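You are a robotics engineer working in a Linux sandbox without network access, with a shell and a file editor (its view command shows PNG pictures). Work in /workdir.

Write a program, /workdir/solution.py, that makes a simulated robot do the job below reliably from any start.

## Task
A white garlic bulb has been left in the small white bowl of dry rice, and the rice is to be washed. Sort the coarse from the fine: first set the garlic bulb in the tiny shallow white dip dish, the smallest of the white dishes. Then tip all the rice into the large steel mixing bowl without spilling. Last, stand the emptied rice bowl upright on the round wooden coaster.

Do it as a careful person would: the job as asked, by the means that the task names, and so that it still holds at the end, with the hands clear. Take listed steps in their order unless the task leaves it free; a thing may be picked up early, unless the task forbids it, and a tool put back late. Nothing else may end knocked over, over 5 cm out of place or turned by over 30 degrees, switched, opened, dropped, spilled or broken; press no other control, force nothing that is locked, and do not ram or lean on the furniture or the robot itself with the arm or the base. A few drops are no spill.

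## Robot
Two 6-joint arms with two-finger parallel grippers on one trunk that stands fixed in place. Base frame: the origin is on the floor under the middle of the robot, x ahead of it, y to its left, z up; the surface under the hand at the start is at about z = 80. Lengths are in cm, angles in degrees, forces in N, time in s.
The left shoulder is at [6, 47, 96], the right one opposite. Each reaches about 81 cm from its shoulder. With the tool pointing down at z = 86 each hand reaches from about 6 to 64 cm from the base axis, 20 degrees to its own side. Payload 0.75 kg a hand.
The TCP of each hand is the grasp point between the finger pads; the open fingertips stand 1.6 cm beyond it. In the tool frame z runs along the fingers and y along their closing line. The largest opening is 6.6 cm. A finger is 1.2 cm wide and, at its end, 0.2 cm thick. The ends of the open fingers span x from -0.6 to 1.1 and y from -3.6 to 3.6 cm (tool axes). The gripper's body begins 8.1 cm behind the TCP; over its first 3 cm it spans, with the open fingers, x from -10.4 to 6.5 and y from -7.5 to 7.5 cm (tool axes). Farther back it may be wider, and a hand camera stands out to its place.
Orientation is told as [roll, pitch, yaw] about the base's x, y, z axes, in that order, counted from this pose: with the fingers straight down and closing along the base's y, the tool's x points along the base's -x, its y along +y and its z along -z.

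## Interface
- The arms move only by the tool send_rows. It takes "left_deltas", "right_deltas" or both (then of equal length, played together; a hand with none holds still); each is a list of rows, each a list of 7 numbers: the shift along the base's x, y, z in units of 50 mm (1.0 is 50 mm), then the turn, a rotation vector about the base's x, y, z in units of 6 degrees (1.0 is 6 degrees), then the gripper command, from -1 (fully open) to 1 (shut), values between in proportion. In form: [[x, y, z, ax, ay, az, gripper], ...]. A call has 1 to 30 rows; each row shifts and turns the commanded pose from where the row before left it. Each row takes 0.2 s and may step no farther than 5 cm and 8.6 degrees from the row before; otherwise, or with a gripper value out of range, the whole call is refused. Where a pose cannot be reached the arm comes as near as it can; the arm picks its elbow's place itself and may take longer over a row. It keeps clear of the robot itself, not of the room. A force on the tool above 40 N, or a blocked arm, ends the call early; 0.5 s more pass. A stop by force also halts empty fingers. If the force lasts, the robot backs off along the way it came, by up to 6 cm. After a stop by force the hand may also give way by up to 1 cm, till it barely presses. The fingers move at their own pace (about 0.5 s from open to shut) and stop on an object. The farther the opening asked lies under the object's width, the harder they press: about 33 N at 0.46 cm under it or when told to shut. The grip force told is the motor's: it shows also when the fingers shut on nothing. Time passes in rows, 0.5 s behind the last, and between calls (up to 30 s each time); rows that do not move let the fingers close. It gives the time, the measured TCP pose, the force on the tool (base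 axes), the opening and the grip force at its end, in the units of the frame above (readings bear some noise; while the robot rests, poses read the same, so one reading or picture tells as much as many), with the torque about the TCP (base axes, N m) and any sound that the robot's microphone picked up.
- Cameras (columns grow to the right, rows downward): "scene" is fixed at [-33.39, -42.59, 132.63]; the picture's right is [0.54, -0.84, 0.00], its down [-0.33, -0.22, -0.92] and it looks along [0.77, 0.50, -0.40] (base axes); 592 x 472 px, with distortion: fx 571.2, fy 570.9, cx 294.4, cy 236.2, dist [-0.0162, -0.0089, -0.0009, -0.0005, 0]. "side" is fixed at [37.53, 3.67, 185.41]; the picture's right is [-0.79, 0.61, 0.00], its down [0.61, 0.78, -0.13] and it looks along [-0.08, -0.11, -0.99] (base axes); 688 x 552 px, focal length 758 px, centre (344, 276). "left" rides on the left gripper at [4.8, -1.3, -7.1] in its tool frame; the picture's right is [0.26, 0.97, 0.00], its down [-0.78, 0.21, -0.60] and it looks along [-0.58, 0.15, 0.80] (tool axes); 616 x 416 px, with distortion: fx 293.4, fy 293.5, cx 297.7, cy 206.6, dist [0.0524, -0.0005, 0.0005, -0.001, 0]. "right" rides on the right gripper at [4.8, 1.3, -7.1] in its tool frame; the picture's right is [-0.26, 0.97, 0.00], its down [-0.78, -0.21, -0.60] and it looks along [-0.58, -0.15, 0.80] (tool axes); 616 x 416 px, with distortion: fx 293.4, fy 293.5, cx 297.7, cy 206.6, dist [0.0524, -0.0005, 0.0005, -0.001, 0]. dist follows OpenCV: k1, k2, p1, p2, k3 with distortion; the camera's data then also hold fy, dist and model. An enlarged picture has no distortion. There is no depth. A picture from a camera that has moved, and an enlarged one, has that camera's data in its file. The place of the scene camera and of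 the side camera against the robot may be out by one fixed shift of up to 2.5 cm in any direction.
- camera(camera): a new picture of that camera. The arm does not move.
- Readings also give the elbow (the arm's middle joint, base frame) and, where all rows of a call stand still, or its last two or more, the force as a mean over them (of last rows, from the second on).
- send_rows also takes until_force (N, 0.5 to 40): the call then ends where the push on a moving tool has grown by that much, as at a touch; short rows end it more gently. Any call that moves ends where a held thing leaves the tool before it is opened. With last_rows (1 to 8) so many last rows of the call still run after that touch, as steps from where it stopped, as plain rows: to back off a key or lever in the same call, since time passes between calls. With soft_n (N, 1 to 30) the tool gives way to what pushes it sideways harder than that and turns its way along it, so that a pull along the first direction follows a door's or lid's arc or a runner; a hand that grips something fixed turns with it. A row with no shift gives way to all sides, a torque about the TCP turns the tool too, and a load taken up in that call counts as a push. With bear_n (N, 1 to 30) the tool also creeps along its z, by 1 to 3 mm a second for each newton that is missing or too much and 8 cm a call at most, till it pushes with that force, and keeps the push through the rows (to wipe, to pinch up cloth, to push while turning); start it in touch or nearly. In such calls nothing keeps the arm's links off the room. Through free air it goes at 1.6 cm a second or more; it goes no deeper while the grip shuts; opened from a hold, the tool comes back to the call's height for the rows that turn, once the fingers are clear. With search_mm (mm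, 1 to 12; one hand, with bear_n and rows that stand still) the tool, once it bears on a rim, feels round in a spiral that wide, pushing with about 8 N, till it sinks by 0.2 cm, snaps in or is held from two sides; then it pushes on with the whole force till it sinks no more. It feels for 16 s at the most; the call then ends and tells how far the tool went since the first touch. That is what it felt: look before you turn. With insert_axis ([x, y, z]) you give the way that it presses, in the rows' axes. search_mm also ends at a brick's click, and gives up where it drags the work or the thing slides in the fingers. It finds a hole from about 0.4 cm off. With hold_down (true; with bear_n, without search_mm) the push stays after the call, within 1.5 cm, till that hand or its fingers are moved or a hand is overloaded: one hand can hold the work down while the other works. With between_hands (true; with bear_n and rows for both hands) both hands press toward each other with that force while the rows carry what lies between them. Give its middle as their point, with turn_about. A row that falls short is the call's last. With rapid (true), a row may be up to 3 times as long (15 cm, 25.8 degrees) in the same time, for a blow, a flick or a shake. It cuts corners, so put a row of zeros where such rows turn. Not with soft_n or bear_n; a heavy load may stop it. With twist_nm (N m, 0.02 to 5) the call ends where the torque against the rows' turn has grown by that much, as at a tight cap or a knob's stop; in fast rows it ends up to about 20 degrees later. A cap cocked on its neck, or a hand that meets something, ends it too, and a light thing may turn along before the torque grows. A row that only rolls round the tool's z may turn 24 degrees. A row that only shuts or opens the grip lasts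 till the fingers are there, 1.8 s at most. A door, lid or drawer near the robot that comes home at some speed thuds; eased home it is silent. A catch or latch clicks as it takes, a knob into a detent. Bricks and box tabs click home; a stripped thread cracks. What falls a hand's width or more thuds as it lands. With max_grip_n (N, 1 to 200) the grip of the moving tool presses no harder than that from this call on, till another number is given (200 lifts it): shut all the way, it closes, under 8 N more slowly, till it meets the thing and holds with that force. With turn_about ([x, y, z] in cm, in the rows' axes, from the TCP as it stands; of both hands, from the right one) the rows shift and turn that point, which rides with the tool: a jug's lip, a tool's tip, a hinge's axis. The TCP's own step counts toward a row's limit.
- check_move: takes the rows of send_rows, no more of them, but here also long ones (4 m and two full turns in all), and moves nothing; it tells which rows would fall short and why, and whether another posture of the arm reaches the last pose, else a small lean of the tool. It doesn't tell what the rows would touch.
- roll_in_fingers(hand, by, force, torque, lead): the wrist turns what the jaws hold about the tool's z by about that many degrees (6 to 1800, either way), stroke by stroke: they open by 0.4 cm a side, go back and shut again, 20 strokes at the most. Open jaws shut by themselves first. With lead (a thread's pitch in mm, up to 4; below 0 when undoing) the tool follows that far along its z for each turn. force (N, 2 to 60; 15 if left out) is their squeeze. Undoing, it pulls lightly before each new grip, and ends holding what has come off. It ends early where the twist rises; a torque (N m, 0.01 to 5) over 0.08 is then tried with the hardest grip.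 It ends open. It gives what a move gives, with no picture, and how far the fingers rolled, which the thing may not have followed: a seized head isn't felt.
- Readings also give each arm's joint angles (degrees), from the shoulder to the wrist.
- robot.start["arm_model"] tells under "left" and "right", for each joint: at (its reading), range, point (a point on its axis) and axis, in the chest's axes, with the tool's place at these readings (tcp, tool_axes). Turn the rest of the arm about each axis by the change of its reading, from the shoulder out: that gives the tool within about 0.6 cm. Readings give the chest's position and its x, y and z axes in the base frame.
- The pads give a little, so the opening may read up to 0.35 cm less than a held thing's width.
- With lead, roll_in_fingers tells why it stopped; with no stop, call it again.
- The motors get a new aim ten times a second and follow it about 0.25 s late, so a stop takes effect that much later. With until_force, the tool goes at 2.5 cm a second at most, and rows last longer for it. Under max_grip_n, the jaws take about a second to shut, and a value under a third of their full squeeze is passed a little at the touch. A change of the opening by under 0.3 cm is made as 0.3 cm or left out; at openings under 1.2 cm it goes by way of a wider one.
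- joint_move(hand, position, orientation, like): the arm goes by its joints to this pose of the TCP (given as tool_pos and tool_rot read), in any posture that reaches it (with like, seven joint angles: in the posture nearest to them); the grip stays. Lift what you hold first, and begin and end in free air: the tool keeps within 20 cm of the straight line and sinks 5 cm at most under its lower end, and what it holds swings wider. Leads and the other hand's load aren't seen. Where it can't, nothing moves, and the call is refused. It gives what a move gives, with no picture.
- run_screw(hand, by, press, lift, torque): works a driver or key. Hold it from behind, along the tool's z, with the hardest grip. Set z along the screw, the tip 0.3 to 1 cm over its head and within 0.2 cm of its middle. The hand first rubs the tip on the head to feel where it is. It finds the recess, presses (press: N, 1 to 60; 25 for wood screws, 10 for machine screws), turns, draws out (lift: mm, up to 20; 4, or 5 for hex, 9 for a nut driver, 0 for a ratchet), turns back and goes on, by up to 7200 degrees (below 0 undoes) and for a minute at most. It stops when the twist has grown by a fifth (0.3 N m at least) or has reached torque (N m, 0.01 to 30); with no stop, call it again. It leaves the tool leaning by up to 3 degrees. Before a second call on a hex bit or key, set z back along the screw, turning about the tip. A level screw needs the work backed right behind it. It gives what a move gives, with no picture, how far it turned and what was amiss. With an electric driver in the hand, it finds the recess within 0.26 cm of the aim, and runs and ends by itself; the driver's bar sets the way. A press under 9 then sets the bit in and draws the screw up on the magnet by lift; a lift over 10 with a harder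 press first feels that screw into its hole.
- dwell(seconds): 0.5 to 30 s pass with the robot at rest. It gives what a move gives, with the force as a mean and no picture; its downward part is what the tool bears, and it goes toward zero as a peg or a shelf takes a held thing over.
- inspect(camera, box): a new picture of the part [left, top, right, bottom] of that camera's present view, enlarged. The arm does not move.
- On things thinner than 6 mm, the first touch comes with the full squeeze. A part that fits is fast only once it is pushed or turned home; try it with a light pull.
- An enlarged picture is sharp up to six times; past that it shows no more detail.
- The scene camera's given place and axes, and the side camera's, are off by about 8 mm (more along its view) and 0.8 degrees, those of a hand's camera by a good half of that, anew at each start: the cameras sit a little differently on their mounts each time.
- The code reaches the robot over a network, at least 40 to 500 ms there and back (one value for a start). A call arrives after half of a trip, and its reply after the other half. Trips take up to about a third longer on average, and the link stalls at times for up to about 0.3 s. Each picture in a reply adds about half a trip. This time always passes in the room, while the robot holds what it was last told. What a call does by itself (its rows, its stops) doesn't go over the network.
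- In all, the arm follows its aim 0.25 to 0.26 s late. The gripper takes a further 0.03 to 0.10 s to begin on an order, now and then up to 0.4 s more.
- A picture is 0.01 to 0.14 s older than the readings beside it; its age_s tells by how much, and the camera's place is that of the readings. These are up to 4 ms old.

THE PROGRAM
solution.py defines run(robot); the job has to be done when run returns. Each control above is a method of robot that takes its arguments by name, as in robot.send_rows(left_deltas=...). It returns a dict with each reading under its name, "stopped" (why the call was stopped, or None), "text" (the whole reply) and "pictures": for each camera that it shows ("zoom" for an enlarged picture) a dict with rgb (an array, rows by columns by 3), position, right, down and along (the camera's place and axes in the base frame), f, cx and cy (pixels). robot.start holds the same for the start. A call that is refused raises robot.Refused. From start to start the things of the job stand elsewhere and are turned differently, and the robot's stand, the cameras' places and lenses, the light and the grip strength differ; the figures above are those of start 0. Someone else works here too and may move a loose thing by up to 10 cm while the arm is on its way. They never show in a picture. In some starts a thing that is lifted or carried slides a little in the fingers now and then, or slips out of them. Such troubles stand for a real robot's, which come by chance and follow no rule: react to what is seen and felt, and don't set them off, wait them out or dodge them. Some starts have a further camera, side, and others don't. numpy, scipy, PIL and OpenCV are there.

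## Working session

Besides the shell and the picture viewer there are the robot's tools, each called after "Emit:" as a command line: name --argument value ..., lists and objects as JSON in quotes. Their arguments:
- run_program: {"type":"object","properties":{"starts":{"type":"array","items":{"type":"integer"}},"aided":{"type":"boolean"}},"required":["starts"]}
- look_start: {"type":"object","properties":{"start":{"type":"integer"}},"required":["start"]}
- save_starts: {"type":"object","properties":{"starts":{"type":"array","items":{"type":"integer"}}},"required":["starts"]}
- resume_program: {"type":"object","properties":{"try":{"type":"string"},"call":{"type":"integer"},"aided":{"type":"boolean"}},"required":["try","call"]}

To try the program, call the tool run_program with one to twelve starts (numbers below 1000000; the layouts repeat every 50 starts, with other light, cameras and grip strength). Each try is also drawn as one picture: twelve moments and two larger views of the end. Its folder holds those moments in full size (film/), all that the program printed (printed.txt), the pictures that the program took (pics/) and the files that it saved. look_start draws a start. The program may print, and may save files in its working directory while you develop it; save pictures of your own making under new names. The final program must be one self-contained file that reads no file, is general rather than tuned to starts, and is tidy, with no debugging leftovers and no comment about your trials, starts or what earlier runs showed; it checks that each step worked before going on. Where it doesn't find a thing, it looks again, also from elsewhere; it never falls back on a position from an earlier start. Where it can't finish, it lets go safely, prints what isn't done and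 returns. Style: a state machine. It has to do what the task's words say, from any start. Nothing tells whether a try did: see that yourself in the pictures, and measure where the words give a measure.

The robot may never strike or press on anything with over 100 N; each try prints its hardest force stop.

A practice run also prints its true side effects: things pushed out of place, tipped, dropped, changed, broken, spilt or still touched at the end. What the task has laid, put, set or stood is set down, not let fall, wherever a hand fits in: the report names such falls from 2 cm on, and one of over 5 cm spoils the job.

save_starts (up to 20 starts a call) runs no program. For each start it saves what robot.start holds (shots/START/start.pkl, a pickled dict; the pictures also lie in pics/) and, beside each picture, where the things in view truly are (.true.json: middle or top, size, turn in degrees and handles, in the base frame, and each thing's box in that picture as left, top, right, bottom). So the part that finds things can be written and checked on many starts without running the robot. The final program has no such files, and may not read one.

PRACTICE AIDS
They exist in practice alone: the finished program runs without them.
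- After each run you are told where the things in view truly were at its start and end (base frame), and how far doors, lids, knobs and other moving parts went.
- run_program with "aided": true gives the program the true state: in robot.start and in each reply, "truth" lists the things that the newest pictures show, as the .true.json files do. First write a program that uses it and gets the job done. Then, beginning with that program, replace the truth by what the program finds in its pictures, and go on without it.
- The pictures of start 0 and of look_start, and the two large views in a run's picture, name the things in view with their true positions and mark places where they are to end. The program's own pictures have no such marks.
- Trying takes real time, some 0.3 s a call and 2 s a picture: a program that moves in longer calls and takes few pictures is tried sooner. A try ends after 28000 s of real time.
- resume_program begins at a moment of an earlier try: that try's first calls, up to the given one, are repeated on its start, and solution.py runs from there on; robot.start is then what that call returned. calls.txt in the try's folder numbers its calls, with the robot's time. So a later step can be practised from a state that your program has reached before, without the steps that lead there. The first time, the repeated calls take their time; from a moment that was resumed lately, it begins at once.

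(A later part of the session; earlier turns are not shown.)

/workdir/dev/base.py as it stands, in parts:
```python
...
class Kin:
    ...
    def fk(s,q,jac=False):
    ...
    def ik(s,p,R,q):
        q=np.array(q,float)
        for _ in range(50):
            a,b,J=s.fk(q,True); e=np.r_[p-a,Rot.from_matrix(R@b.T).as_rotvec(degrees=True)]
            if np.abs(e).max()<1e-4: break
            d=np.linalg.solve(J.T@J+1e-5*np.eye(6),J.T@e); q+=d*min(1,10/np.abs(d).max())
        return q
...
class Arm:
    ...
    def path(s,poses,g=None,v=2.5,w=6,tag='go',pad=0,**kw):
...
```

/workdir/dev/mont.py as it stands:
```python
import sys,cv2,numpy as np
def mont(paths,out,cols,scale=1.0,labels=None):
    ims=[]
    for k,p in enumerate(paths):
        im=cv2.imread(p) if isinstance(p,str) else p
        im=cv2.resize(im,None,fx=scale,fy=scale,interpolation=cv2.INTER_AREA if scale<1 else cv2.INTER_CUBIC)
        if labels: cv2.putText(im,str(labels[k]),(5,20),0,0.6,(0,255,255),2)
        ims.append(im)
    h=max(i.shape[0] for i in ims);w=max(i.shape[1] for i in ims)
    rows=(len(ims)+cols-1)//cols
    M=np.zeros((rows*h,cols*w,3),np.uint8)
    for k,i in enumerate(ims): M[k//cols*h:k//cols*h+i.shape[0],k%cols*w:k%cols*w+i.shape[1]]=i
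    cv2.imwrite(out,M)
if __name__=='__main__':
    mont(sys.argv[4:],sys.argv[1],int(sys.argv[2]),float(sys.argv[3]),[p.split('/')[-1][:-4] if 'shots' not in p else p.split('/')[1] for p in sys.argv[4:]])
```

Emit:
run_program --starts '[1,3,8]' --aided true

```text
start 1: the program ran to its end; ended at 71 s after 82 calls; force stops 0; side effects: none; picture: runs/005_start1/film.png
truly, at the start (base frame, cm): garlic bulb middle [40.0, -22.0, 83.3], turned -90.0 degrees; dip dish middle [32.1, -8.3, 81.5], turned 70.0 degrees; small rice bowl middle [40.0, -22.0, 82.8], turned -90.0 degrees; steel mixing bowl middle [38.0, 16.0, 86.2], turned -90.0 degrees; round wooden coaster middle [47.0, -10.0, 80.7], turned -90.0 degrees; scrap of leek skin middle [24.0, 62.3, 80.1], turned -85.0 degrees; leek middle [51.1, 58.6, 82.9], turned -90.0 degrees; bamboo chopping board middle [40.4, 64.5, 80.9], turned -90.0 degrees
truly, at the end (base frame, cm): garlic bulb middle [40.0, -22.0, 83.3], turned -90.0 degrees; dip dish middle [32.1, -8.3, 81.5], turned 70.0 degrees; small rice bowl middle [40.0, -22.0, 82.8], turned -90.0 degrees; steel mixing bowl middle [38.0, 16.0, 86.2], turned -90.0 degrees; round wooden coaster middle [47.0, -10.0, 80.7], turned -90.0 degrees; tomato middle [55.2, -1.2, 82.6]; induction plate heat dial middle [56.4, -36.0, 83.7], turned to 210.0 degrees (shut 210.0, open 0.0); tomato middle [55.6, 8.7, 82.6]; scrap of leek skin middle [24.0, 62.3, 80.1], turned -85.0 degrees; leek middle [51.1, 58.6, 82.9], turned -90.0 degrees; bamboo chopping board middle [40.4, 64.5, 80.9], turned -90.0 degrees; measuring jug middle [70.5, 0.5, 87.2], turned 110.0 degrees; kitchen scale tare button middle [57.8, 16.4, 81.9], slid to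 -0.0 (shut 0.0, open 0.2)
truly, parts that move: induction plate heat dial turns from 210 (shut) to 0 (open) degrees: 210 at the start, 210 to 210 on the way, 210 at the end; kitchen scale tare button slides from 0 (shut) to 2 (open) mm: -0 at the start, -0 to -0 on the way, -0 at the end; dial turns from 0 (shut) to 355 (open) degrees: 0 at the start, 0 to 0 on the way, 0 at the end; top drawer slides from 0 (shut) to 475 (open) mm: 0 at the start, 0 to 0 on the way, 0 at the end
, -7.4] w 6.6 0.1 [46.0, 16.2, 0.0, 71.7, -6.0, 82.6, -7.3]  
rnd 59.5 cmd [ 40.77 -14.59 103.36] [-8.4 -7.  55. ] -> [40.44, -14.66, 103.76] [-7.5, -7.5, 55.2] F [0.7, 1.1, 6.0] w 6.6 0.0 [45.8, 16.5, 0.0, 72.9, -6.3, 82.1, -8.5]  
rnd 60.5 cmd [ 40.71 -15.02 103.71] [-8.9 -6.7 55.3] -> [40.57, -15.02, 103.69] [-8.0, -6.9, 55.2] F [1.7, 2.9, 4.4] w 6.6 0.1 [45.7, 16.5, 0.0, 73.0, -6.8, 82.4, -8.7]  
rnd 61.6 cmd [ 33.96 -14.   101.96] [-8.9 -7.1 55.9] -> [34.01, -14.16, 100.9] [-8.0, -5.5, 55.8] F [10.8, 14.9, 3.8] w 6.6 0.0 [53.1, 10.5, 0.0, 86.8, -8.0, 77.0, -0.9]  
rnd 62.4 cmd [ 34.65 -14.76 103.39] [-7.8 -7.3 57. ] -> [34.45, -14.98, 101.87] [-7.0, -5.1, 57.3] F [1.7, 2.5, -8.1] w 6.6 0.1 [51.4, 9.7, 0.0, 85.9, -6.6, 78.7, -4.7]  
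rnd 63.2 cmd [ 34.96 -14.42 103.42] [-8.2 -6.8 56.7] -> [34.82, -14.81, 102.74] [-7.4, -5.9, 56.9] F [-4.0, -7.1, -6.5] w 6.6 0.0 [51.3, 9.7, 0.0, 84.4, -6.9, 79.4, -4.3]  
rnd 64.2 cmd [ 32.   -14.   101.71] [-12.5  -5.9  58. ] -> [32.14, -14.27, 100.54] [-11.4, -4.2, 58.1] F [10.7, 14.3, 3.6] w 6.6 0.1 [56.7, 8.9, 0.0, 90.0, -11.6, 76.9, 1.3]  
rnd 65.0 cmd [ 32.36 -14.   101.7 ] [-10.7  -6.1  59. ] -> [32.14, -14.31, 100.46] [-10.2, -4.1, 59.1] F [2.1, 4.5, -2.7] w 6.6 0.1 [56.1, 8.9, 0.0, 90.1, -10.3, 76.7, -0.7]  
rnd 65.8 cmd [ 32.   -14.   101.83] [-10.5  -6.1  59.1] -> [32.06, -14.28, 100.57] [-9.9, -4.3, 59.1] F [8.7, 12.1, -0.2] w 6.6 0.0 [56.1, 8.7, 0.0, 90.1, -10.0, 76.7, -0.8]  
rnd 67.0 cmd [ 32.96 -15.08  96.13] [-12.8  -7.   62.6] -> [32.69, -15.26, 95.72] [-11.9, -6.3, 62.8] F [4.9, 9.2, 2.0] w 6.6 0.0 [55.2, 8.3, 0.0, 100.4, -12.2, 64.0, -2.4]  
rnd 67.8 cmd [ 32.67 -14.99  95.28] [-13.1  -6.6  61.1] -> [32.51, -15.34, 95.43] [-12.2, -6.3, 61.3] F [3.8, 3.8, 4.5] w 6.6 0.0 [55.6, 8.3, 0.0, 101.1, -12.8, 63.6, -0.1]  
rnd 68.6 cmd [ 32.79 -15.04  94.8 ] [-13.3  -5.6  61. ] -> [32.61, -15.41, 95.13] [-12.6, -6.1, 61.2] F [-1.1, -4.7, 2.6] w 6.6 0.1 [55.6, 8.7, 0.0, 101.3, -13.4, 63.4, 0.4]  
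rnd 69.8 cmd [ 32.   -15.74 100.25] [-13.2  -5.4  56.6] -> [31.87, -16.21, 98.84] [-12.7, -3.4, 56.9] F [2.1, 0.7, -8.0] w 6.6 0.0 [56.2, 7.0, 0.0, 96.0, -13.2, 73.9, 3.0]  
rnd 70.6 cmd [ 33.65 -14.83 101.32] [-12.4  -4.9  56.9] -> [33.17, -15.26, 101.28] [-11.8, -5.0, 57.1] F [-8.2, -11.0, -5.2] w 6.6 0.0 [54.9, 7.9, 0.0, 90.0, -11.9, 77.0, 0.5]  
rnd 71.4 cmd [ 33.89 -14.89 100.73] [-12.8  -5.7  56.8] -> [33.52, -15.13, 100.98] [-12.0, -5.8, 57.2] F [0.1, 2.5, 5.6] w 6.6 0.2 [54.7, 8.1, 0.0, 90.4, -12.1, 75.6, 0.4]

start 3: the program ran to its end; ended at 96 s after 82 calls; force stops 0; side effects: none; picture: runs/005_start3/film.png
truly, at the start (base frame, cm): garlic bulb middle [40.0, -27.0, 83.3], turned -90.0 degrees; dip dish middle [27.8, -14.9, 81.5], turned -2.0 degrees; small rice bowl middle [40.0, -27.0, 82.8], turned -90.0 degrees; steel mixing bowl middle [32.8, 5.4, 86.2], turned -92.0 degrees; round wooden coaster middle [47.0, -15.0, 80.7], turned -90.0 degrees; bamboo chopping board middle [40.4, 59.5, 80.9], turned -90.0 degrees; leek middle [51.1, 53.6, 82.9], turned -90.0 degrees; induction plate heat dial middle [56.3, -41.0, 83.7], turned to 210.0 degrees (shut 210.0, open 0.0)
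truly, at the end (base frame, cm): garlic bulb middle [40.0, -27.0, 83.3], turned -90.0 degrees; dip dish middle [27.8, -14.9, 81.5], turned -2.0 degrees; small rice bowl middle [40.0, -27.0, 82.8], turned -90.0 degrees; steel mixing bowl middle [32.8, 5.4, 86.2], turned -92.0 degrees; round wooden coaster middle [47.0, -15.0, 80.7], turned -90.0 degrees; tomato middle [55.2, -6.2, 82.6]; induction plate heat dial middle [56.3, -41.0, 83.7], turned to 210.0 degrees (shut 210.0, open 0.0); tomato middle [55.6, 3.7, 82.6]; bamboo chopping board middle [40.4, 59.5, 80.9], turned -90.0 degrees; leek middle [51.1, 53.6, 82.9], turned -90.0 degrees; measuring jug middle [70.5, -4.5, 87.2], turned 110.0 degrees; kitchen scale tare button middle [57.8, 11.4, 81.9], slid to -0.0 (shut 0.0, open 0.2)
truly, parts that move: induction plate heat dial turns from 210 (shut) to 0 (open) degrees: 210 at the start, 210 to 210 on the way, 210 at the end; kitchen scale tare button slides from 0 (shut) to 2 (open) mm: -0 at the start, -0 to -0 on the way, -0 at the end; dial turns from 0 (shut) to 355 (open) degrees: 0 at the start, 0 to 0 on the way, 0 at the end; top drawer slides from 0 (shut) to 475 (open) mm: 0 at the start, 0 to 0 on the way, 0 at the end
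 -8.5] w 6.6 0.0 [41.2, 9.3, 0.0, 82.0, -5.2, 79.1, -11.7]  
rnd 80.2 cmd [ 40.77 -19.59 103.36] [-8.4 -7.  55. ] -> [40.47, -19.49, 103.59] [-7.8, -7.5, 55.0] F [1.5, 1.8, 7.2] w 6.6 0.0 [41.2, 9.7, 0.0, 82.9, -5.9, 78.3, -12.5]  
rnd 81.2 cmd [ 40.71 -20.02 103.71] [-8.9 -6.7 55.3] -> [40.58, -19.76, 103.4] [-8.2, -7.1, 55.6] F [5.2, 5.8, 3.2] w 6.6 0.1 [41.0, 9.7, 0.0, 83.2, -6.3, 78.3, -13.3]  
rnd 82.7 cmd [ 33.96 -19.   101.96] [-8.9 -7.1 55.9] -> [34.12, -19.09, 101.1] [-8.1, -5.5, 55.7] F [11.4, 13.3, 4.9] w 6.6 0.0 [48.5, 3.3, 0.0, 95.9, -7.7, 74.4, -5.2]  
rnd 83.9 cmd [ 34.65 -19.76 103.39] [-7.8 -7.3 57. ] -> [34.51, -19.85, 101.98] [-7.1, -5.6, 57.1] F [-1.7, -0.3, -9.0] w 6.6 0.0 [46.6, 2.5, 0.0, 95.2, -6.2, 75.7, -9.0]  
rnd 85.0 cmd [ 34.96 -19.42 103.42] [-8.2 -6.8 56.7] -> [34.72, -19.74, 102.82] [-7.4, -6.0, 56.6] F [-6.7, -8.3, -7.4] w 6.6 0.0 [46.6, 2.5, 0.0, 93.7, -6.4, 76.8, -8.6]  
rnd 86.5 cmd [ 32.   -19.   101.71] [-12.5  -5.9  58. ] -> [32.08, -19.14, 100.84] [-11.6, -4.5, 58.0] F [10.7, 13.0, 2.7] w 6.6 0.0 [52.7, 1.2, 0.0, 99.5, -11.6, 74.1, -2.3]  
rnd 87.5 cmd [ 32.36 -19.   101.7 ] [-10.7  -6.1  59. ] -> [32.11, -19.14, 100.71] [-10.1, -4.6, 59.0] F [-0.3, 1.5, -5.0] w 6.6 0.1 [51.8, 1.2, 0.0, 99.5, -9.8, 73.7, -4.5]  
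rnd 88.5 cmd [ 32.   -19.   101.83] [-10.5  -6.1  59.1] -> [32.02, -19.02, 100.8] [-10.0, -4.8, 59.0] F [9.0, 8.6, 0.2] w 6.6 0.1 [52.0, 1.1, 0.0, 99.5, -9.7, 73.7, -4.4]  
rnd 90.0 cmd [ 32.96 -20.08  96.13] [-12.8  -7.   62.6] -> [32.65, -20.04, 96.1] [-12.2, -6.9, 62.7] F [3.2, 5.4, 5.5] w 6.6 0.0 [50.9, 0.9, 0.0, 109.4, -12.1, 61.0, -6.1]  
rnd 91.1 cmd [ 32.67 -19.99  95.28] [-13.1  -6.6  61.1] -> [32.6, -20.13, 95.67] [-12.5, -7.2, 61.3] F [1.7, 1.5, 6.1] w 6.6 0.0 [51.1, 1.0, 0.0, 110.2, -12.8, 60.1, -3.9]  
rnd 92.1 cmd [ 32.79 -20.04  94.8 ] [-13.3  -5.6  61. ] -> [32.62, -20.18, 94.91] [-12.9, -5.9, 61.3] F [-2.5, -5.4, 1.0] w 6.6 0.0 [51.3, 2.2, 0.0, 110.3, -13.5, 60.2, -3.4]  
rnd 93.6 cmd [ 32.   -20.74 100.25] [-13.2  -5.4  56.6] -> [31.82, -21.02, 98.87] [-12.8, -3.2, 56.9] F [0.7, 0.6, -9.4] w 6.6 0.2 [51.9, -0.1, 0.0, 105.0, -13.1, 71.3, -0.9]  
rnd 94.6 cmd [ 33.65 -19.83 101.32] [-12.4  -4.9  56.9] -> [33.22, -20.13, 101.04] [-12.0, -5.0, 57.0] F [-9.7, -10.7, -4.5] w 6.6 0.0 [50.5, 0.9, 0.0, 99.5, -11.8, 73.7, -3.2]  
rnd 95.7 cmd [ 33.89 -19.89 100.73] [-12.8  -5.7  56.8] -> [33.65, -19.9, 100.95] [-12.1, -6.1, 57.0] F [2.2, 2.9, 6.1] w 6.6 0.0 [50.2, 1.0, 0.0, 99.6, -11.9, 72.3, -3.3]

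start 8: the program ran to its end; ended at 67 s after 82 calls; force stops 0; side effects: none; picture: runs/005_start8/film.png
truly, at the start (base frame, cm): garlic bulb middle [40.0, -22.0, 83.3], turned -90.0 degrees; dip dish middle [33.5, -6.5, 81.5], turned -123.0 degrees; small rice bowl middle [40.0, -22.0, 82.8], turned -90.0 degrees; steel mixing bowl middle [38.0, 16.0, 86.2], turned -90.0 degrees; round wooden coaster middle [47.0, -10.0, 80.7], turned -90.0 degrees; scrap of leek skin middle [24.0, 62.3, 80.1], turned -85.0 degrees; leek middle [51.1, 58.6, 82.9], turned -90.0 degrees; bamboo chopping board middle [40.4, 64.5, 80.9], turned -90.0 degrees
truly, at the end (base frame, cm): garlic bulb middle [40.0, -22.0, 83.3], turned -90.0 degrees; dip dish middle [33.5, -6.5, 81.5], turned -123.0 degrees; small rice bowl middle [40.0, -22.0, 82.8], turned -90.0 degrees; steel mixing bowl middle [38.0, 16.0, 86.2], turned -90.0 degrees; round wooden coaster middle [47.0, -10.0, 80.7], turned -90.0 degrees; tomato middle [55.2, -1.2, 82.6]; induction plate heat dial middle [56.4, -36.0, 83.7], turned to 210.0 degrees (shut 210.0, open 0.0); tomato middle [55.6, 8.7, 82.6]; scrap of leek skin middle [24.0, 62.3, 80.1], turned -85.0 degrees; leek middle [51.1, 58.6, 82.9], turned -90.0 degrees; bamboo chopping board middle [40.4, 64.5, 80.9], turned -90.0 degrees; measuring jug middle [70.5, 0.5, 87.2], turned 110.0 degrees; kitchen scale tare button middle [57.8, 16.4, 81.9], slid to -0.0 (shut 0.0, open 0.2)
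truly, parts that move: induction plate heat dial turns from 210 (shut) to 0 (open) degrees: 210 at the start, 210 to 210 on the way, 210 at the end; kitchen scale tare button slides from 0 (shut) to 2 (open) mm: -0 at the start, -0 to -0 on the way, -0 at the end; dial turns from 0 (shut) to 355 (open) degrees: 0 at the start, 0 to 0 on the way, 0 at the end
.7] w 6.6 0.1 [45.8, 16.2, 0.0, 71.7, -5.9, 82.9, -7.5]  
rnd 55.9 cmd [ 40.77 -14.59 103.36] [-8.4 -7.  55. ] -> [40.48, -14.74, 103.62] [-7.5, -7.4, 55.1] F [-4.1, -4.3, 0.7] w 6.6 0.0 [45.7, 16.5, 0.0, 73.1, -6.2, 81.9, -8.5]  
rnd 56.6 cmd [ 40.71 -15.02 103.71] [-8.9 -6.7 55.3] -> [40.58, -14.99, 103.38] [-7.9, -6.7, 55.6] F [6.3, 6.1, 4.2] w 6.6 0.1 [45.6, 16.7, 0.0, 73.3, -6.7, 82.1, -9.1]  
rnd 57.8 cmd [ 33.96 -14.   101.96] [-8.9 -7.1 55.9] -> [34.02, -14.22, 100.99] [-8.1, -5.3, 55.9] F [10.9, 14.3, 4.4] w 6.6 0.0 [53.1, 10.5, 0.0, 86.7, -8.0, 77.3, -1.1]  
rnd 58.6 cmd [ 34.65 -14.76 103.39] [-7.8 -7.3 57. ] -> [34.36, -14.99, 101.93] [-7.1, -5.3, 57.0] F [-0.6, -0.5, -8.5] w 6.6 0.1 [51.6, 9.5, 0.0, 86.2, -6.8, 78.5, -4.1]  
rnd 59.3 cmd [ 34.96 -14.42 103.42] [-8.2 -6.8 56.7] -> [34.6, -14.73, 102.96] [-7.2, -6.1, 57.0] F [-8.0, -8.6, -6.8] w 6.6 0.0 [51.4, 9.4, 0.0, 84.3, -6.6, 79.6, -4.4]  
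rnd 60.3 cmd [ 32.   -14.   101.71] [-12.5  -5.9  58. ] -> [31.97, -14.15, 100.86] [-11.6, -4.3, 58.2] F [10.9, 15.0, 2.8] w 6.6 0.1 [57.1, 8.8, 0.0, 89.5, -11.8, 77.5, 1.5]  
rnd 61.1 cmd [ 32.36 -14.   101.7 ] [-10.7  -6.1  59. ] -> [32.11, -14.17, 100.74] [-10.2, -4.3, 59.1] F [5.2, 6.9, -1.6] w 6.6 0.0 [56.2, 8.8, 0.0, 89.6, -10.3, 77.0, -0.6]  
rnd 61.8 cmd [ 32.   -14.   101.83] [-10.5  -6.1  59.1] -> [32.02, -14.16, 100.89] [-9.9, -4.6, 59.1] F [10.5, 13.8, 3.6] w 6.6 0.1 [56.2, 8.5, 0.0, 89.7, -10.0, 77.0, -0.7]  
rnd 63.0 cmd [ 32.96 -15.08  96.13] [-12.8  -7.   62.6] -> [32.58, -15.23, 95.74] [-11.5, -6.2, 62.7] F [5.9, 11.8, 1.9] w 6.6 0.0 [55.2, 8.4, 0.0, 100.3, -11.8, 64.2, -2.4]  
rnd 63.8 cmd [ 32.67 -14.99  95.28] [-13.1  -6.6  61.1] -> [32.56, -15.26, 95.48] [-12.2, -6.6, 61.2] F [3.9, 3.9, 5.1] w 6.6 0.0 [55.6, 8.3, 0.0, 101.1, -12.9, 63.5, 0.2]  
rnd 64.5 cmd [ 32.79 -15.04  94.8 ] [-13.3  -5.6  61. ] -> [32.54, -15.4, 95.1] [-12.4, -5.9, 61.2] F [-3.4, -5.9, -0.1] w 6.6 0.1 [55.7, 8.8, 0.0, 101.2, -13.2, 63.6, 0.3]  
rnd 65.7 cmd [ 32.   -15.74 100.25] [-13.2  -5.4  56.6] -> [31.91, -16.24, 98.91] [-12.3, -3.4, 56.8] F [0.5, -1.2, -9.0] w 6.6 0.0 [55.9, 6.9, 0.0, 95.9, -12.8, 74.0, 2.7]  
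rnd 66.4 cmd [ 33.65 -14.83 101.32] [-12.4  -4.9  56.9] -> [33.18, -15.34, 101.26] [-11.8, -4.8, 57.2] F [-9.1, -11.9, -5.6] w 6.6 0.0 [54.9, 7.9, 0.0, 90.0, -11.9, 77.1, 0.2]  
rnd 67.2 cmd [ 33.89 -14.89 100.73] [-12.8  -5.7  56.8] -> [33.55, -15.12, 101.04] [-11.9, -5.7, 57.4] F [1.7, 3.6, 6.0] w 6.6 0.2 [54.6, 8.1, 0.0, 90.2, -12.0, 75.7, 0.2]
```

```bash
cd /workdir; ls runs
```

```text
004_start1
005_start1
005_start3
005_start8
```

```bash
cd /workdir; python3 dev/mont.py /tmp/m1.png 5 0.6 $(ls runs/005_start1/pics/*_right.png | tail -25)
```

```text
(no output)
```

View /tmp/m1.png

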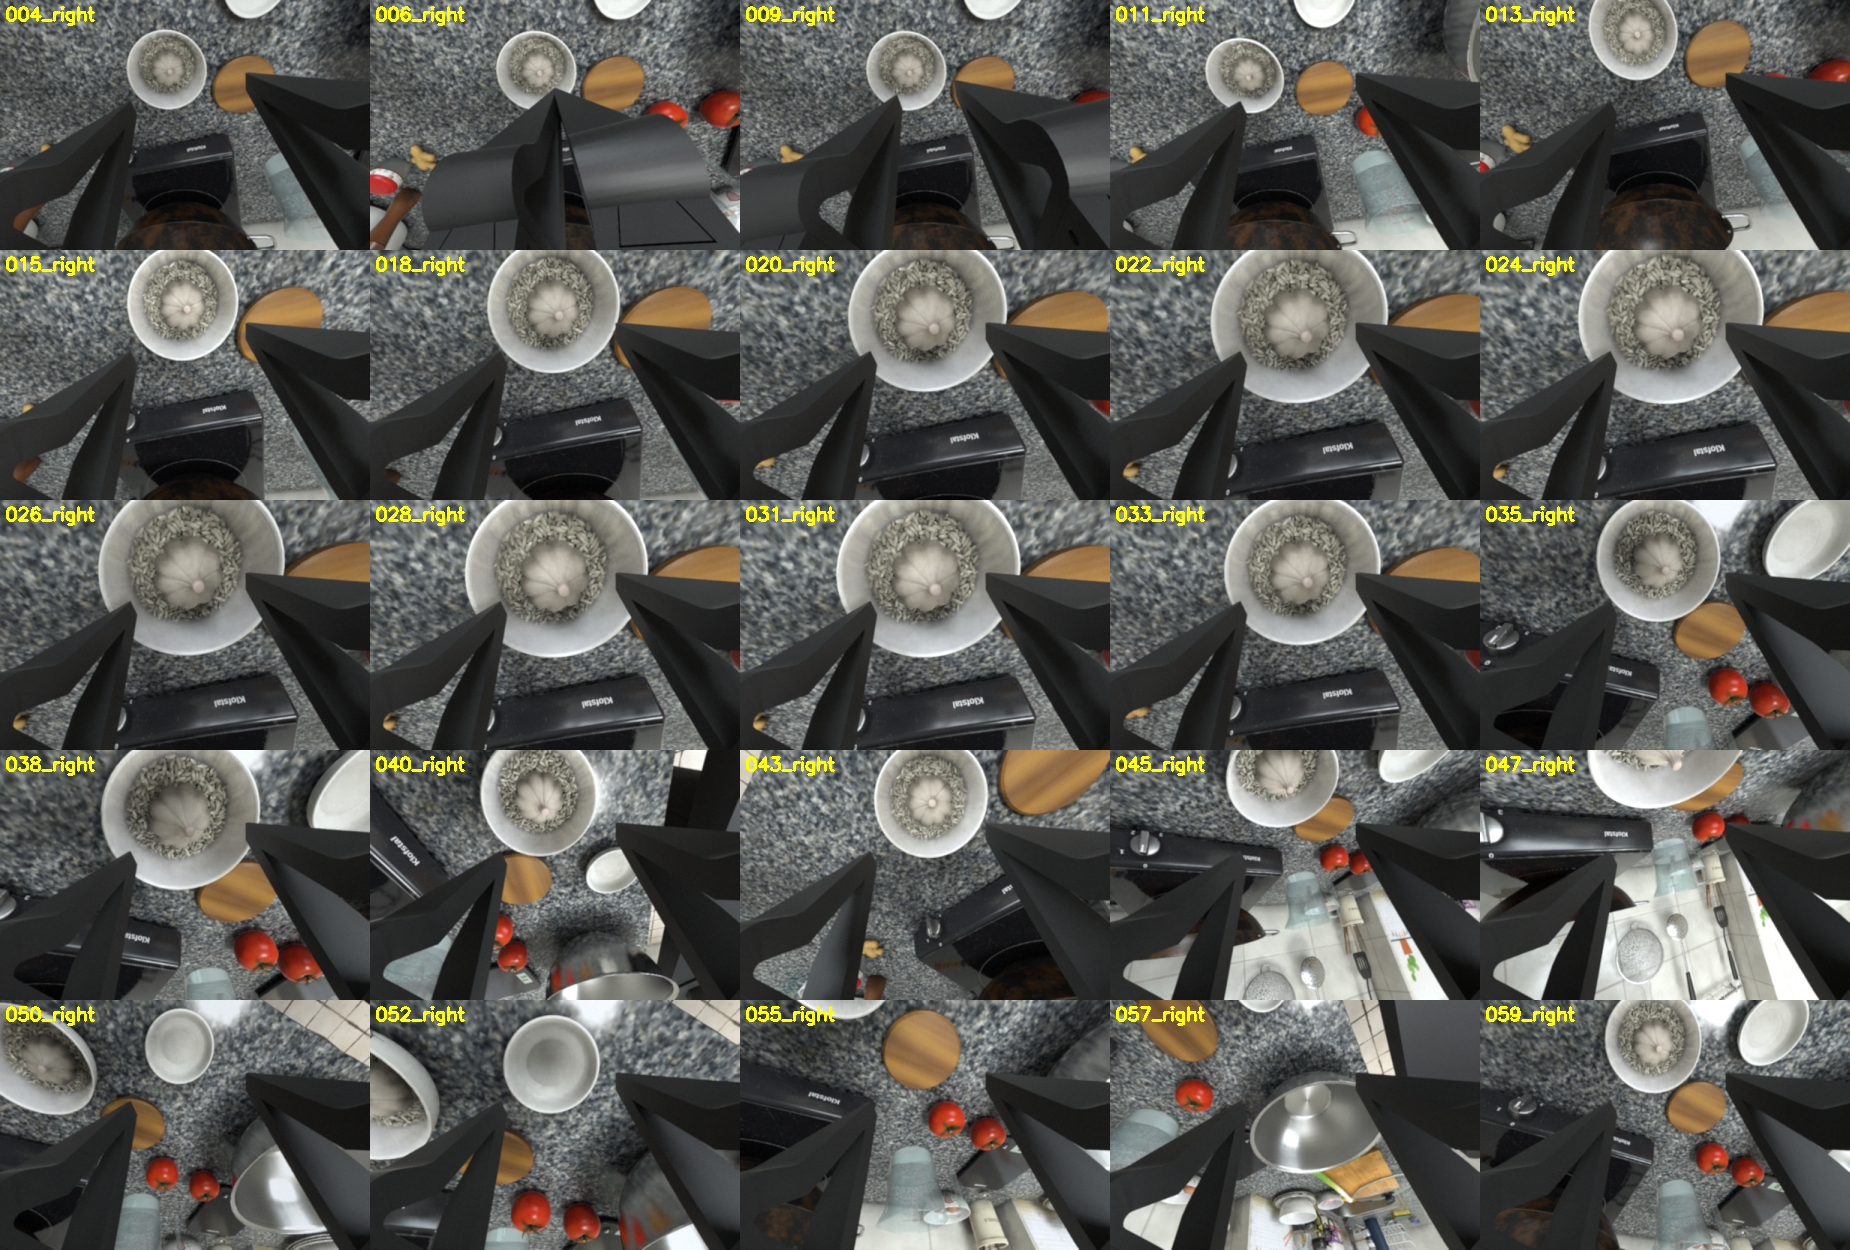

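```bash
cd /workdir; cat > dev/an1.py <<'E'
import sys; sys.path.insert(0,'dev')
from base import *
np.set_printoptions(precision=2,suppress=True,linewidth=200)
L=pickle.load(open(sys.argv[1]+'/log.pkl','rb'))
st=L[0]['r']; K=Kin(st['arm_model']['right'],np.array([0,0,96.]))
qp=K.at.copy(); qr0=qp.copy()
for e in L[1:]:
    if e['tag'] in('go','rnd'):
        r=e['r']; qr=np.array(r['right_joint angles'])[K.idx]
        qc=K.ik(e['cp'],e['cR'],qr)
        p,R=K.fk(qr)
        print('dq',qc-qp,'err',qr-qc,'fkerr',p-r['right_tool_pos'],'perr',np.array(r['right_tool_pos'])-e['cp'])
        qp=qc
E
python3 dev/an1.py runs/005_start1 | head -48
```

```text
dq [ -7.06   9.76   1.47   0.09 -11.6   -7.05] err [ 0.11 -0.56  0.01 -0.13  0.12  0.05] fkerr [-0.    0.    0.01] perr [-0.16 -0.1   0.39]
dq [  0.    -1.24  13.27  -0.   -12.03  -0.01] err [ 0.01  0.68  0.44 -0.13 -0.05  0.05] fkerr [ 0.04 -0.   -0.01] perr [-0.05 -0.06 -0.72]
dq [ 0. -0.  0. -0. -0. -0.] err [ 0.11  0.58  0.64  0.07 -0.25  0.05] fkerr [-0.01  0.03  0.05] perr [-0.11  0.   -0.81]
dq [0. 0. 0. 0. 0. 0.] err [ 0.11  0.58  0.64  0.07 -0.25  0.05] fkerr [-0.    0.03  0.04] perr [-0.12  0.   -0.8 ]
dq [  4.7    7.41 -10.76   0.     3.35   4.7 ] err [-0.09 -1.03  1.5   0.07 -0.8  -0.15] fkerr [0.   0.05 0.04] perr [-0.21 -0.34 -0.02]
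dq [-8.91  0.74 -1.12 -0.01  0.39 -8.91] err [ 0.22 -0.97  1.42  0.08 -0.68  0.27] fkerr [ 0.02 -0.02 -0.03] perr [-0.42 -0.04  0.05]
dq [ -1.55  -6.11  20.53  -0.   -14.43  -1.55] err [0.27 1.34 0.09 0.08 0.24 0.22] fkerr [ 0.01  0.05 -0.02] perr [-0.22  0.08 -1.01]
dq [ 0.    2.55  6.18  0.   -8.74 -0.  ] err [ 0.07 -1.21  0.61  0.08  0.08  0.02] fkerr [-0.01  0.03  0.  ] perr [-0.27 -0.14  0.59]
dq [ 0.    2.16  2.91  0.   -5.07 -0.  ] err [-0.03 -1.37  1.09 -0.02 -0.25  0.02] fkerr [ 0.03 -0.02 -0.04] perr [-0.33 -0.24  0.53]
dq [ 0.    1.24  1.24  0.   -2.49 -0.  ] err [-0.03 -1.32  1.15  0.08 -0.36  0.03] fkerr [ 0.01 -0.03 -0.04] perr [-0.32 -0.2   0.47]
dq [-0.4   0.67 -1.07 -0.    0.4  -0.4 ] err [ 0.07 -1.29  1.82  0.08 -0.86 -0.08] fkerr [0.   0.01 0.01] perr [-0.54 -0.31  0.09]
dq [ 0.4  -0.67  1.07  0.   -0.4   0.4 ] err [-0.33 -0.52  0.75  0.08 -0.46 -0.37] fkerr [0.02 0.03 0.04] perr [-0.07 -0.33 -0.01]
dq [ 0.54  0.5  -0.79  0.    0.29  0.54] err [-0.27 -0.92  1.44  0.08 -0.65 -0.32] fkerr [-0.01  0.02 -0.02] perr [-0.29 -0.46  0.02]
dq [-0.54 -0.5   0.79 -0.   -0.29 -0.54] err [ 0.07 -0.42  0.75  0.08 -0.36 -0.07] fkerr [-0.01  0.01 -0.02] perr [-0.25 -0.11 -0.02]
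dq [-0.   -2.73 -3.12 -0.    5.85  0.  ] err [-0.03  1.12  1.27  0.08 -0.61 -0.08] fkerr [0.03 0.01 0.  ] perr [-0.5  -0.35 -1.43]
dq [  0.01  -2.36  -4.54  -0.03   6.91 -39.98] err [-0.24  1.38  0.81  0.61  0.07  0.1 ] fkerr [ 0.04 -0.01 -0.02] perr [-0.41 -0.22 -1.39]
dq [  0.     3.85   6.42  -0.   -10.27   0.  ] err [-0.24 -0.97  0.19  0.61  0.74 -0.3 ] fkerr [ 0.01 -0.02  0.03] perr [-0.24 -0.12  0.59]
dq [  0.01  -4.72  -9.08  -0.03  13.79 -49.99] err [-0.34  1.75  0.27  0.94  0.86 -0.21] fkerr [0.05 0.01 0.05] perr [-0.4  -0.18 -1.46]
dq [ -0.02   0.01  -0.01   0.08  -0.01 119.97] err [-0.02  1.14  0.58 -0.34  0.06 -0.07] fkerr [-0.02  0.03  0.01] perr [-0.11 -0.29 -1.14]
dq [ -1.43 -25.71  36.62   4.08 -40.71 -73.98] err [-0.3   0.36  0.47  1.09  0.47 -1.09] fkerr [ 0.03 -0.04 -0.02] perr [-0.35 -0.12 -0.58]
dq [ -3.49   4.65  13.54  45.92 -30.22 -48.2 ] err [-0.51 -1.39  0.22  2.07  1.79 -3.09] fkerr [0.02 0.03 0.02] perr [-0.39 -0.01  0.6 ]
dq [ 24.6   29.9  -63.43 -50.02  75.39  71.88] err [-0.31 -1.49  2.15  0.29 -1.29 -0.16] fkerr [ 0.03 -0.01  0.03] perr [-0.18 -0.48  0.06]
dq [  0.     3.77   9.69  -0.   -13.45  -0.  ] err [-0.01 -1.16  0.97  0.29 -0.14  0.14] fkerr [-0.02 -0.02 -0.04] perr [-0.25 -0.22  0.51]
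dq [-14.05  -2.25 -15.33  -0.36   7.59 -14.  ] err [-0.16  0.89  1.1   0.65 -0.13 -0.26] fkerr [-0.03 -0.    0.03] perr [-0.26 -0.15 -1.45]
dq [ 15.77  -0.45 -14.67   2.46  15.33 -14.  ] err [-0.53  0.34  1.37  0.6  -0.46 -0.07] fkerr [-0.01  0.    0.01] perr [ 0.17 -0.22 -1.05]
dq [-21.39 -10.93  27.33  -2.11  -6.62   8.33] err [-0.14  1.47  0.24  0.71 -0.14 -0.59] fkerr [ 0.02 -0.04 -0.06] perr [-0.03  0.21 -1.15]
dq [-0.42 -1.05 -2.18 -0.68  1.74 -1.49] err [-0.22  1.42  1.23  0.68 -0.49 -0.01] fkerr [0.03 0.02 0.02] perr [-0.16 -0.02 -1.71]
dq [ 0.64  3.49 -3.59 -1.4   0.36  0.61] err [-0.46 -0.87  1.32  0.79 -0.35 -0.31] fkerr [-0.    0.02  0.03] perr [-0.32 -0.35 -0.07]
dq [ 0.82 -1.6   3.26 -0.39 -1.62  1.02] err [-0.58  0.93  0.56  0.77 -0.13 -0.54] fkerr [ 0.02  0.04 -0.01] perr [ 0.03 -0.21 -0.99]
dq [ 1.3   3.04 -3.54  1.98 -3.59  0.27] err [-0.58 -0.71  1.2   0.59  0.46 -0.61] fkerr [ 0.02 -0.02 -0.05] perr [-0.39 -0.6  -0.06]
dq [-0.19  1.81 -1.27 -0.97 -0.33 -0.37] err [-0.29 -0.82  1.26  0.76  0.19 -0.54] fkerr [ 0.02 -0.05 -0.03] perr [-0.52 -0.31 -0.02]
dq [ 0.13 -0.81  1.34  0.22 -0.59 -0.  ] err [-0.43 -0.    0.43  0.44  0.08 -0.53] fkerr [ 0.06 -0.01  0.05] perr [-0.09 -0.26 -0.29]
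dq [ 0.43 -7.8   7.15  1.7  -5.13 -4.19] err [-0.56  1.6   0.28  0.44  0.21 -0.14] fkerr [ 0.02 -0.05 -0.06] perr [ 0.18 -0.15 -1.36]
dq [-0.79  4.04 -6.29  1.15  3.63 -2.75] err [-0.26 -0.74  1.36  0.79 -0.32 -0.39] fkerr [-0.01 -0.01 -0.04] perr [-0.39 -0.23 -0.13]
dq [ 0.11  2.09 -3.33 -0.36  1.54 -0.12] err [-0.37 -0.93  1.5   0.75 -0.47 -0.37] fkerr [0.02 0.02 0.05] perr [-0.36 -0.35 -0.13]
dq [ 5.21 -7.22  8.19 -2.18 -5.05  7.28] err [-0.78  1.69  0.01  1.12  0.38 -1.05] fkerr [-0.02  0.03 -0.06] perr [ 0.27 -0.12 -1.31]
dq [-0.7  -1.82  1.52 -0.03  0.87 -0.47] err [-0.38  1.31  0.49  0.85 -0.59 -0.68] fkerr [0.01 0.01 0.02] perr [ 0.17  0.15 -1.27]
dq [ 0.21  2.06 -2.81 -0.61  1.37 -0.1 ] err [-0.39 -0.75  1.4   0.76 -0.56 -0.38] fkerr [-0.    0.01 -0.02] perr [-0.26 -0.31 -0.2 ]
dq [-2.96  2.77 -3.8  -3.05  1.85 -6.11] err [-0.13 -0.62  0.9   0.92 -0.11 -0.17] fkerr [ 0.   -0.01  0.03] perr [-0.41 -0.06 -0.09]
dq [ 2.42  3.03 -4.27 -1.38  1.69  3.35] err [-0.65 -0.75  1.37  1.19 -0.4  -0.83] fkerr [ 0.02 -0.01 -0.03] perr [-0.26 -0.36 -0.18]
dq [ 0.57 -0.9   1.36  0.18 -1.03  0.01] err [-0.62  0.26  0.51  0.91  0.03 -0.54] fkerr [ 0.02 -0.04 -0.07] perr [-0.   -0.19 -0.47]
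dq [ 3.37  3.67 -3.04 -1.06  1.47  0.06] err [-0.48 -1.01  1.54  0.87 -0.74 -0.6 ] fkerr [ 0.01 -0.03  0.02] perr [-0.22 -0.34 -0.07]
dq [-0.47  0.17  2.22 -0.4  -1.2  -1.35] err [-0.21 -0.88  0.52  0.97 -0.03 -0.45] fkerr [ 0.02 -0.03 -0.01] perr [-0.33 -0.07  0.4 ]
dq [-0.09 -0.65  0.33 -0.5   0.44 -0.41] err [-0.22 -0.23  0.29  0.98 -0.17 -0.24] fkerr [-0.03  0.05  0.01] perr [-0.14 -0.   -0.02]
dq [ 7.79 -7.39 13.86 -1.1  -5.76  8.23] err [-0.61  1.16  0.23  0.88  0.18 -0.67] fkerr [ 0.03 -0.01  0.01] perr [ 0.05 -0.16 -1.06]
dq [-2.05 -0.74 -1.82  1.63  2.01 -3.69] err [-0.27  1.1   1.15  0.65 -0.12 -0.78] fkerr [0.01 0.01 0.02] perr [-0.2  -0.22 -1.52]
dq [ 0.16  1.2  -1.69 -0.44  0.96  0.37] err [-0.52 -0.1   1.34  0.79 -0.38 -0.75] fkerr [-0.01 -0.01 -0.02] perr [-0.14 -0.39 -0.68]
dq [ 5.84 -1.94  6.34 -5.1  -2.66  6.08] err [-0.96  1.03  0.61  1.19 -0.22 -1.23] fkerr [ 0.02 -0.03  0.01] perr [ 0.14 -0.27 -1.17]
```

```bash
cd /workdir; python3 dev/mont.py /tmp/m1.png 3 1.0 runs/005_start1/pics/{018,038,050}_right.png $(ls runs/005_start3/pics/*_right.png | sed -n '9p;18p;23p') $(ls runs/005_start8/pics/*_right.png | sed -n '4p;11p;26p')
```

```text
(no output)
```

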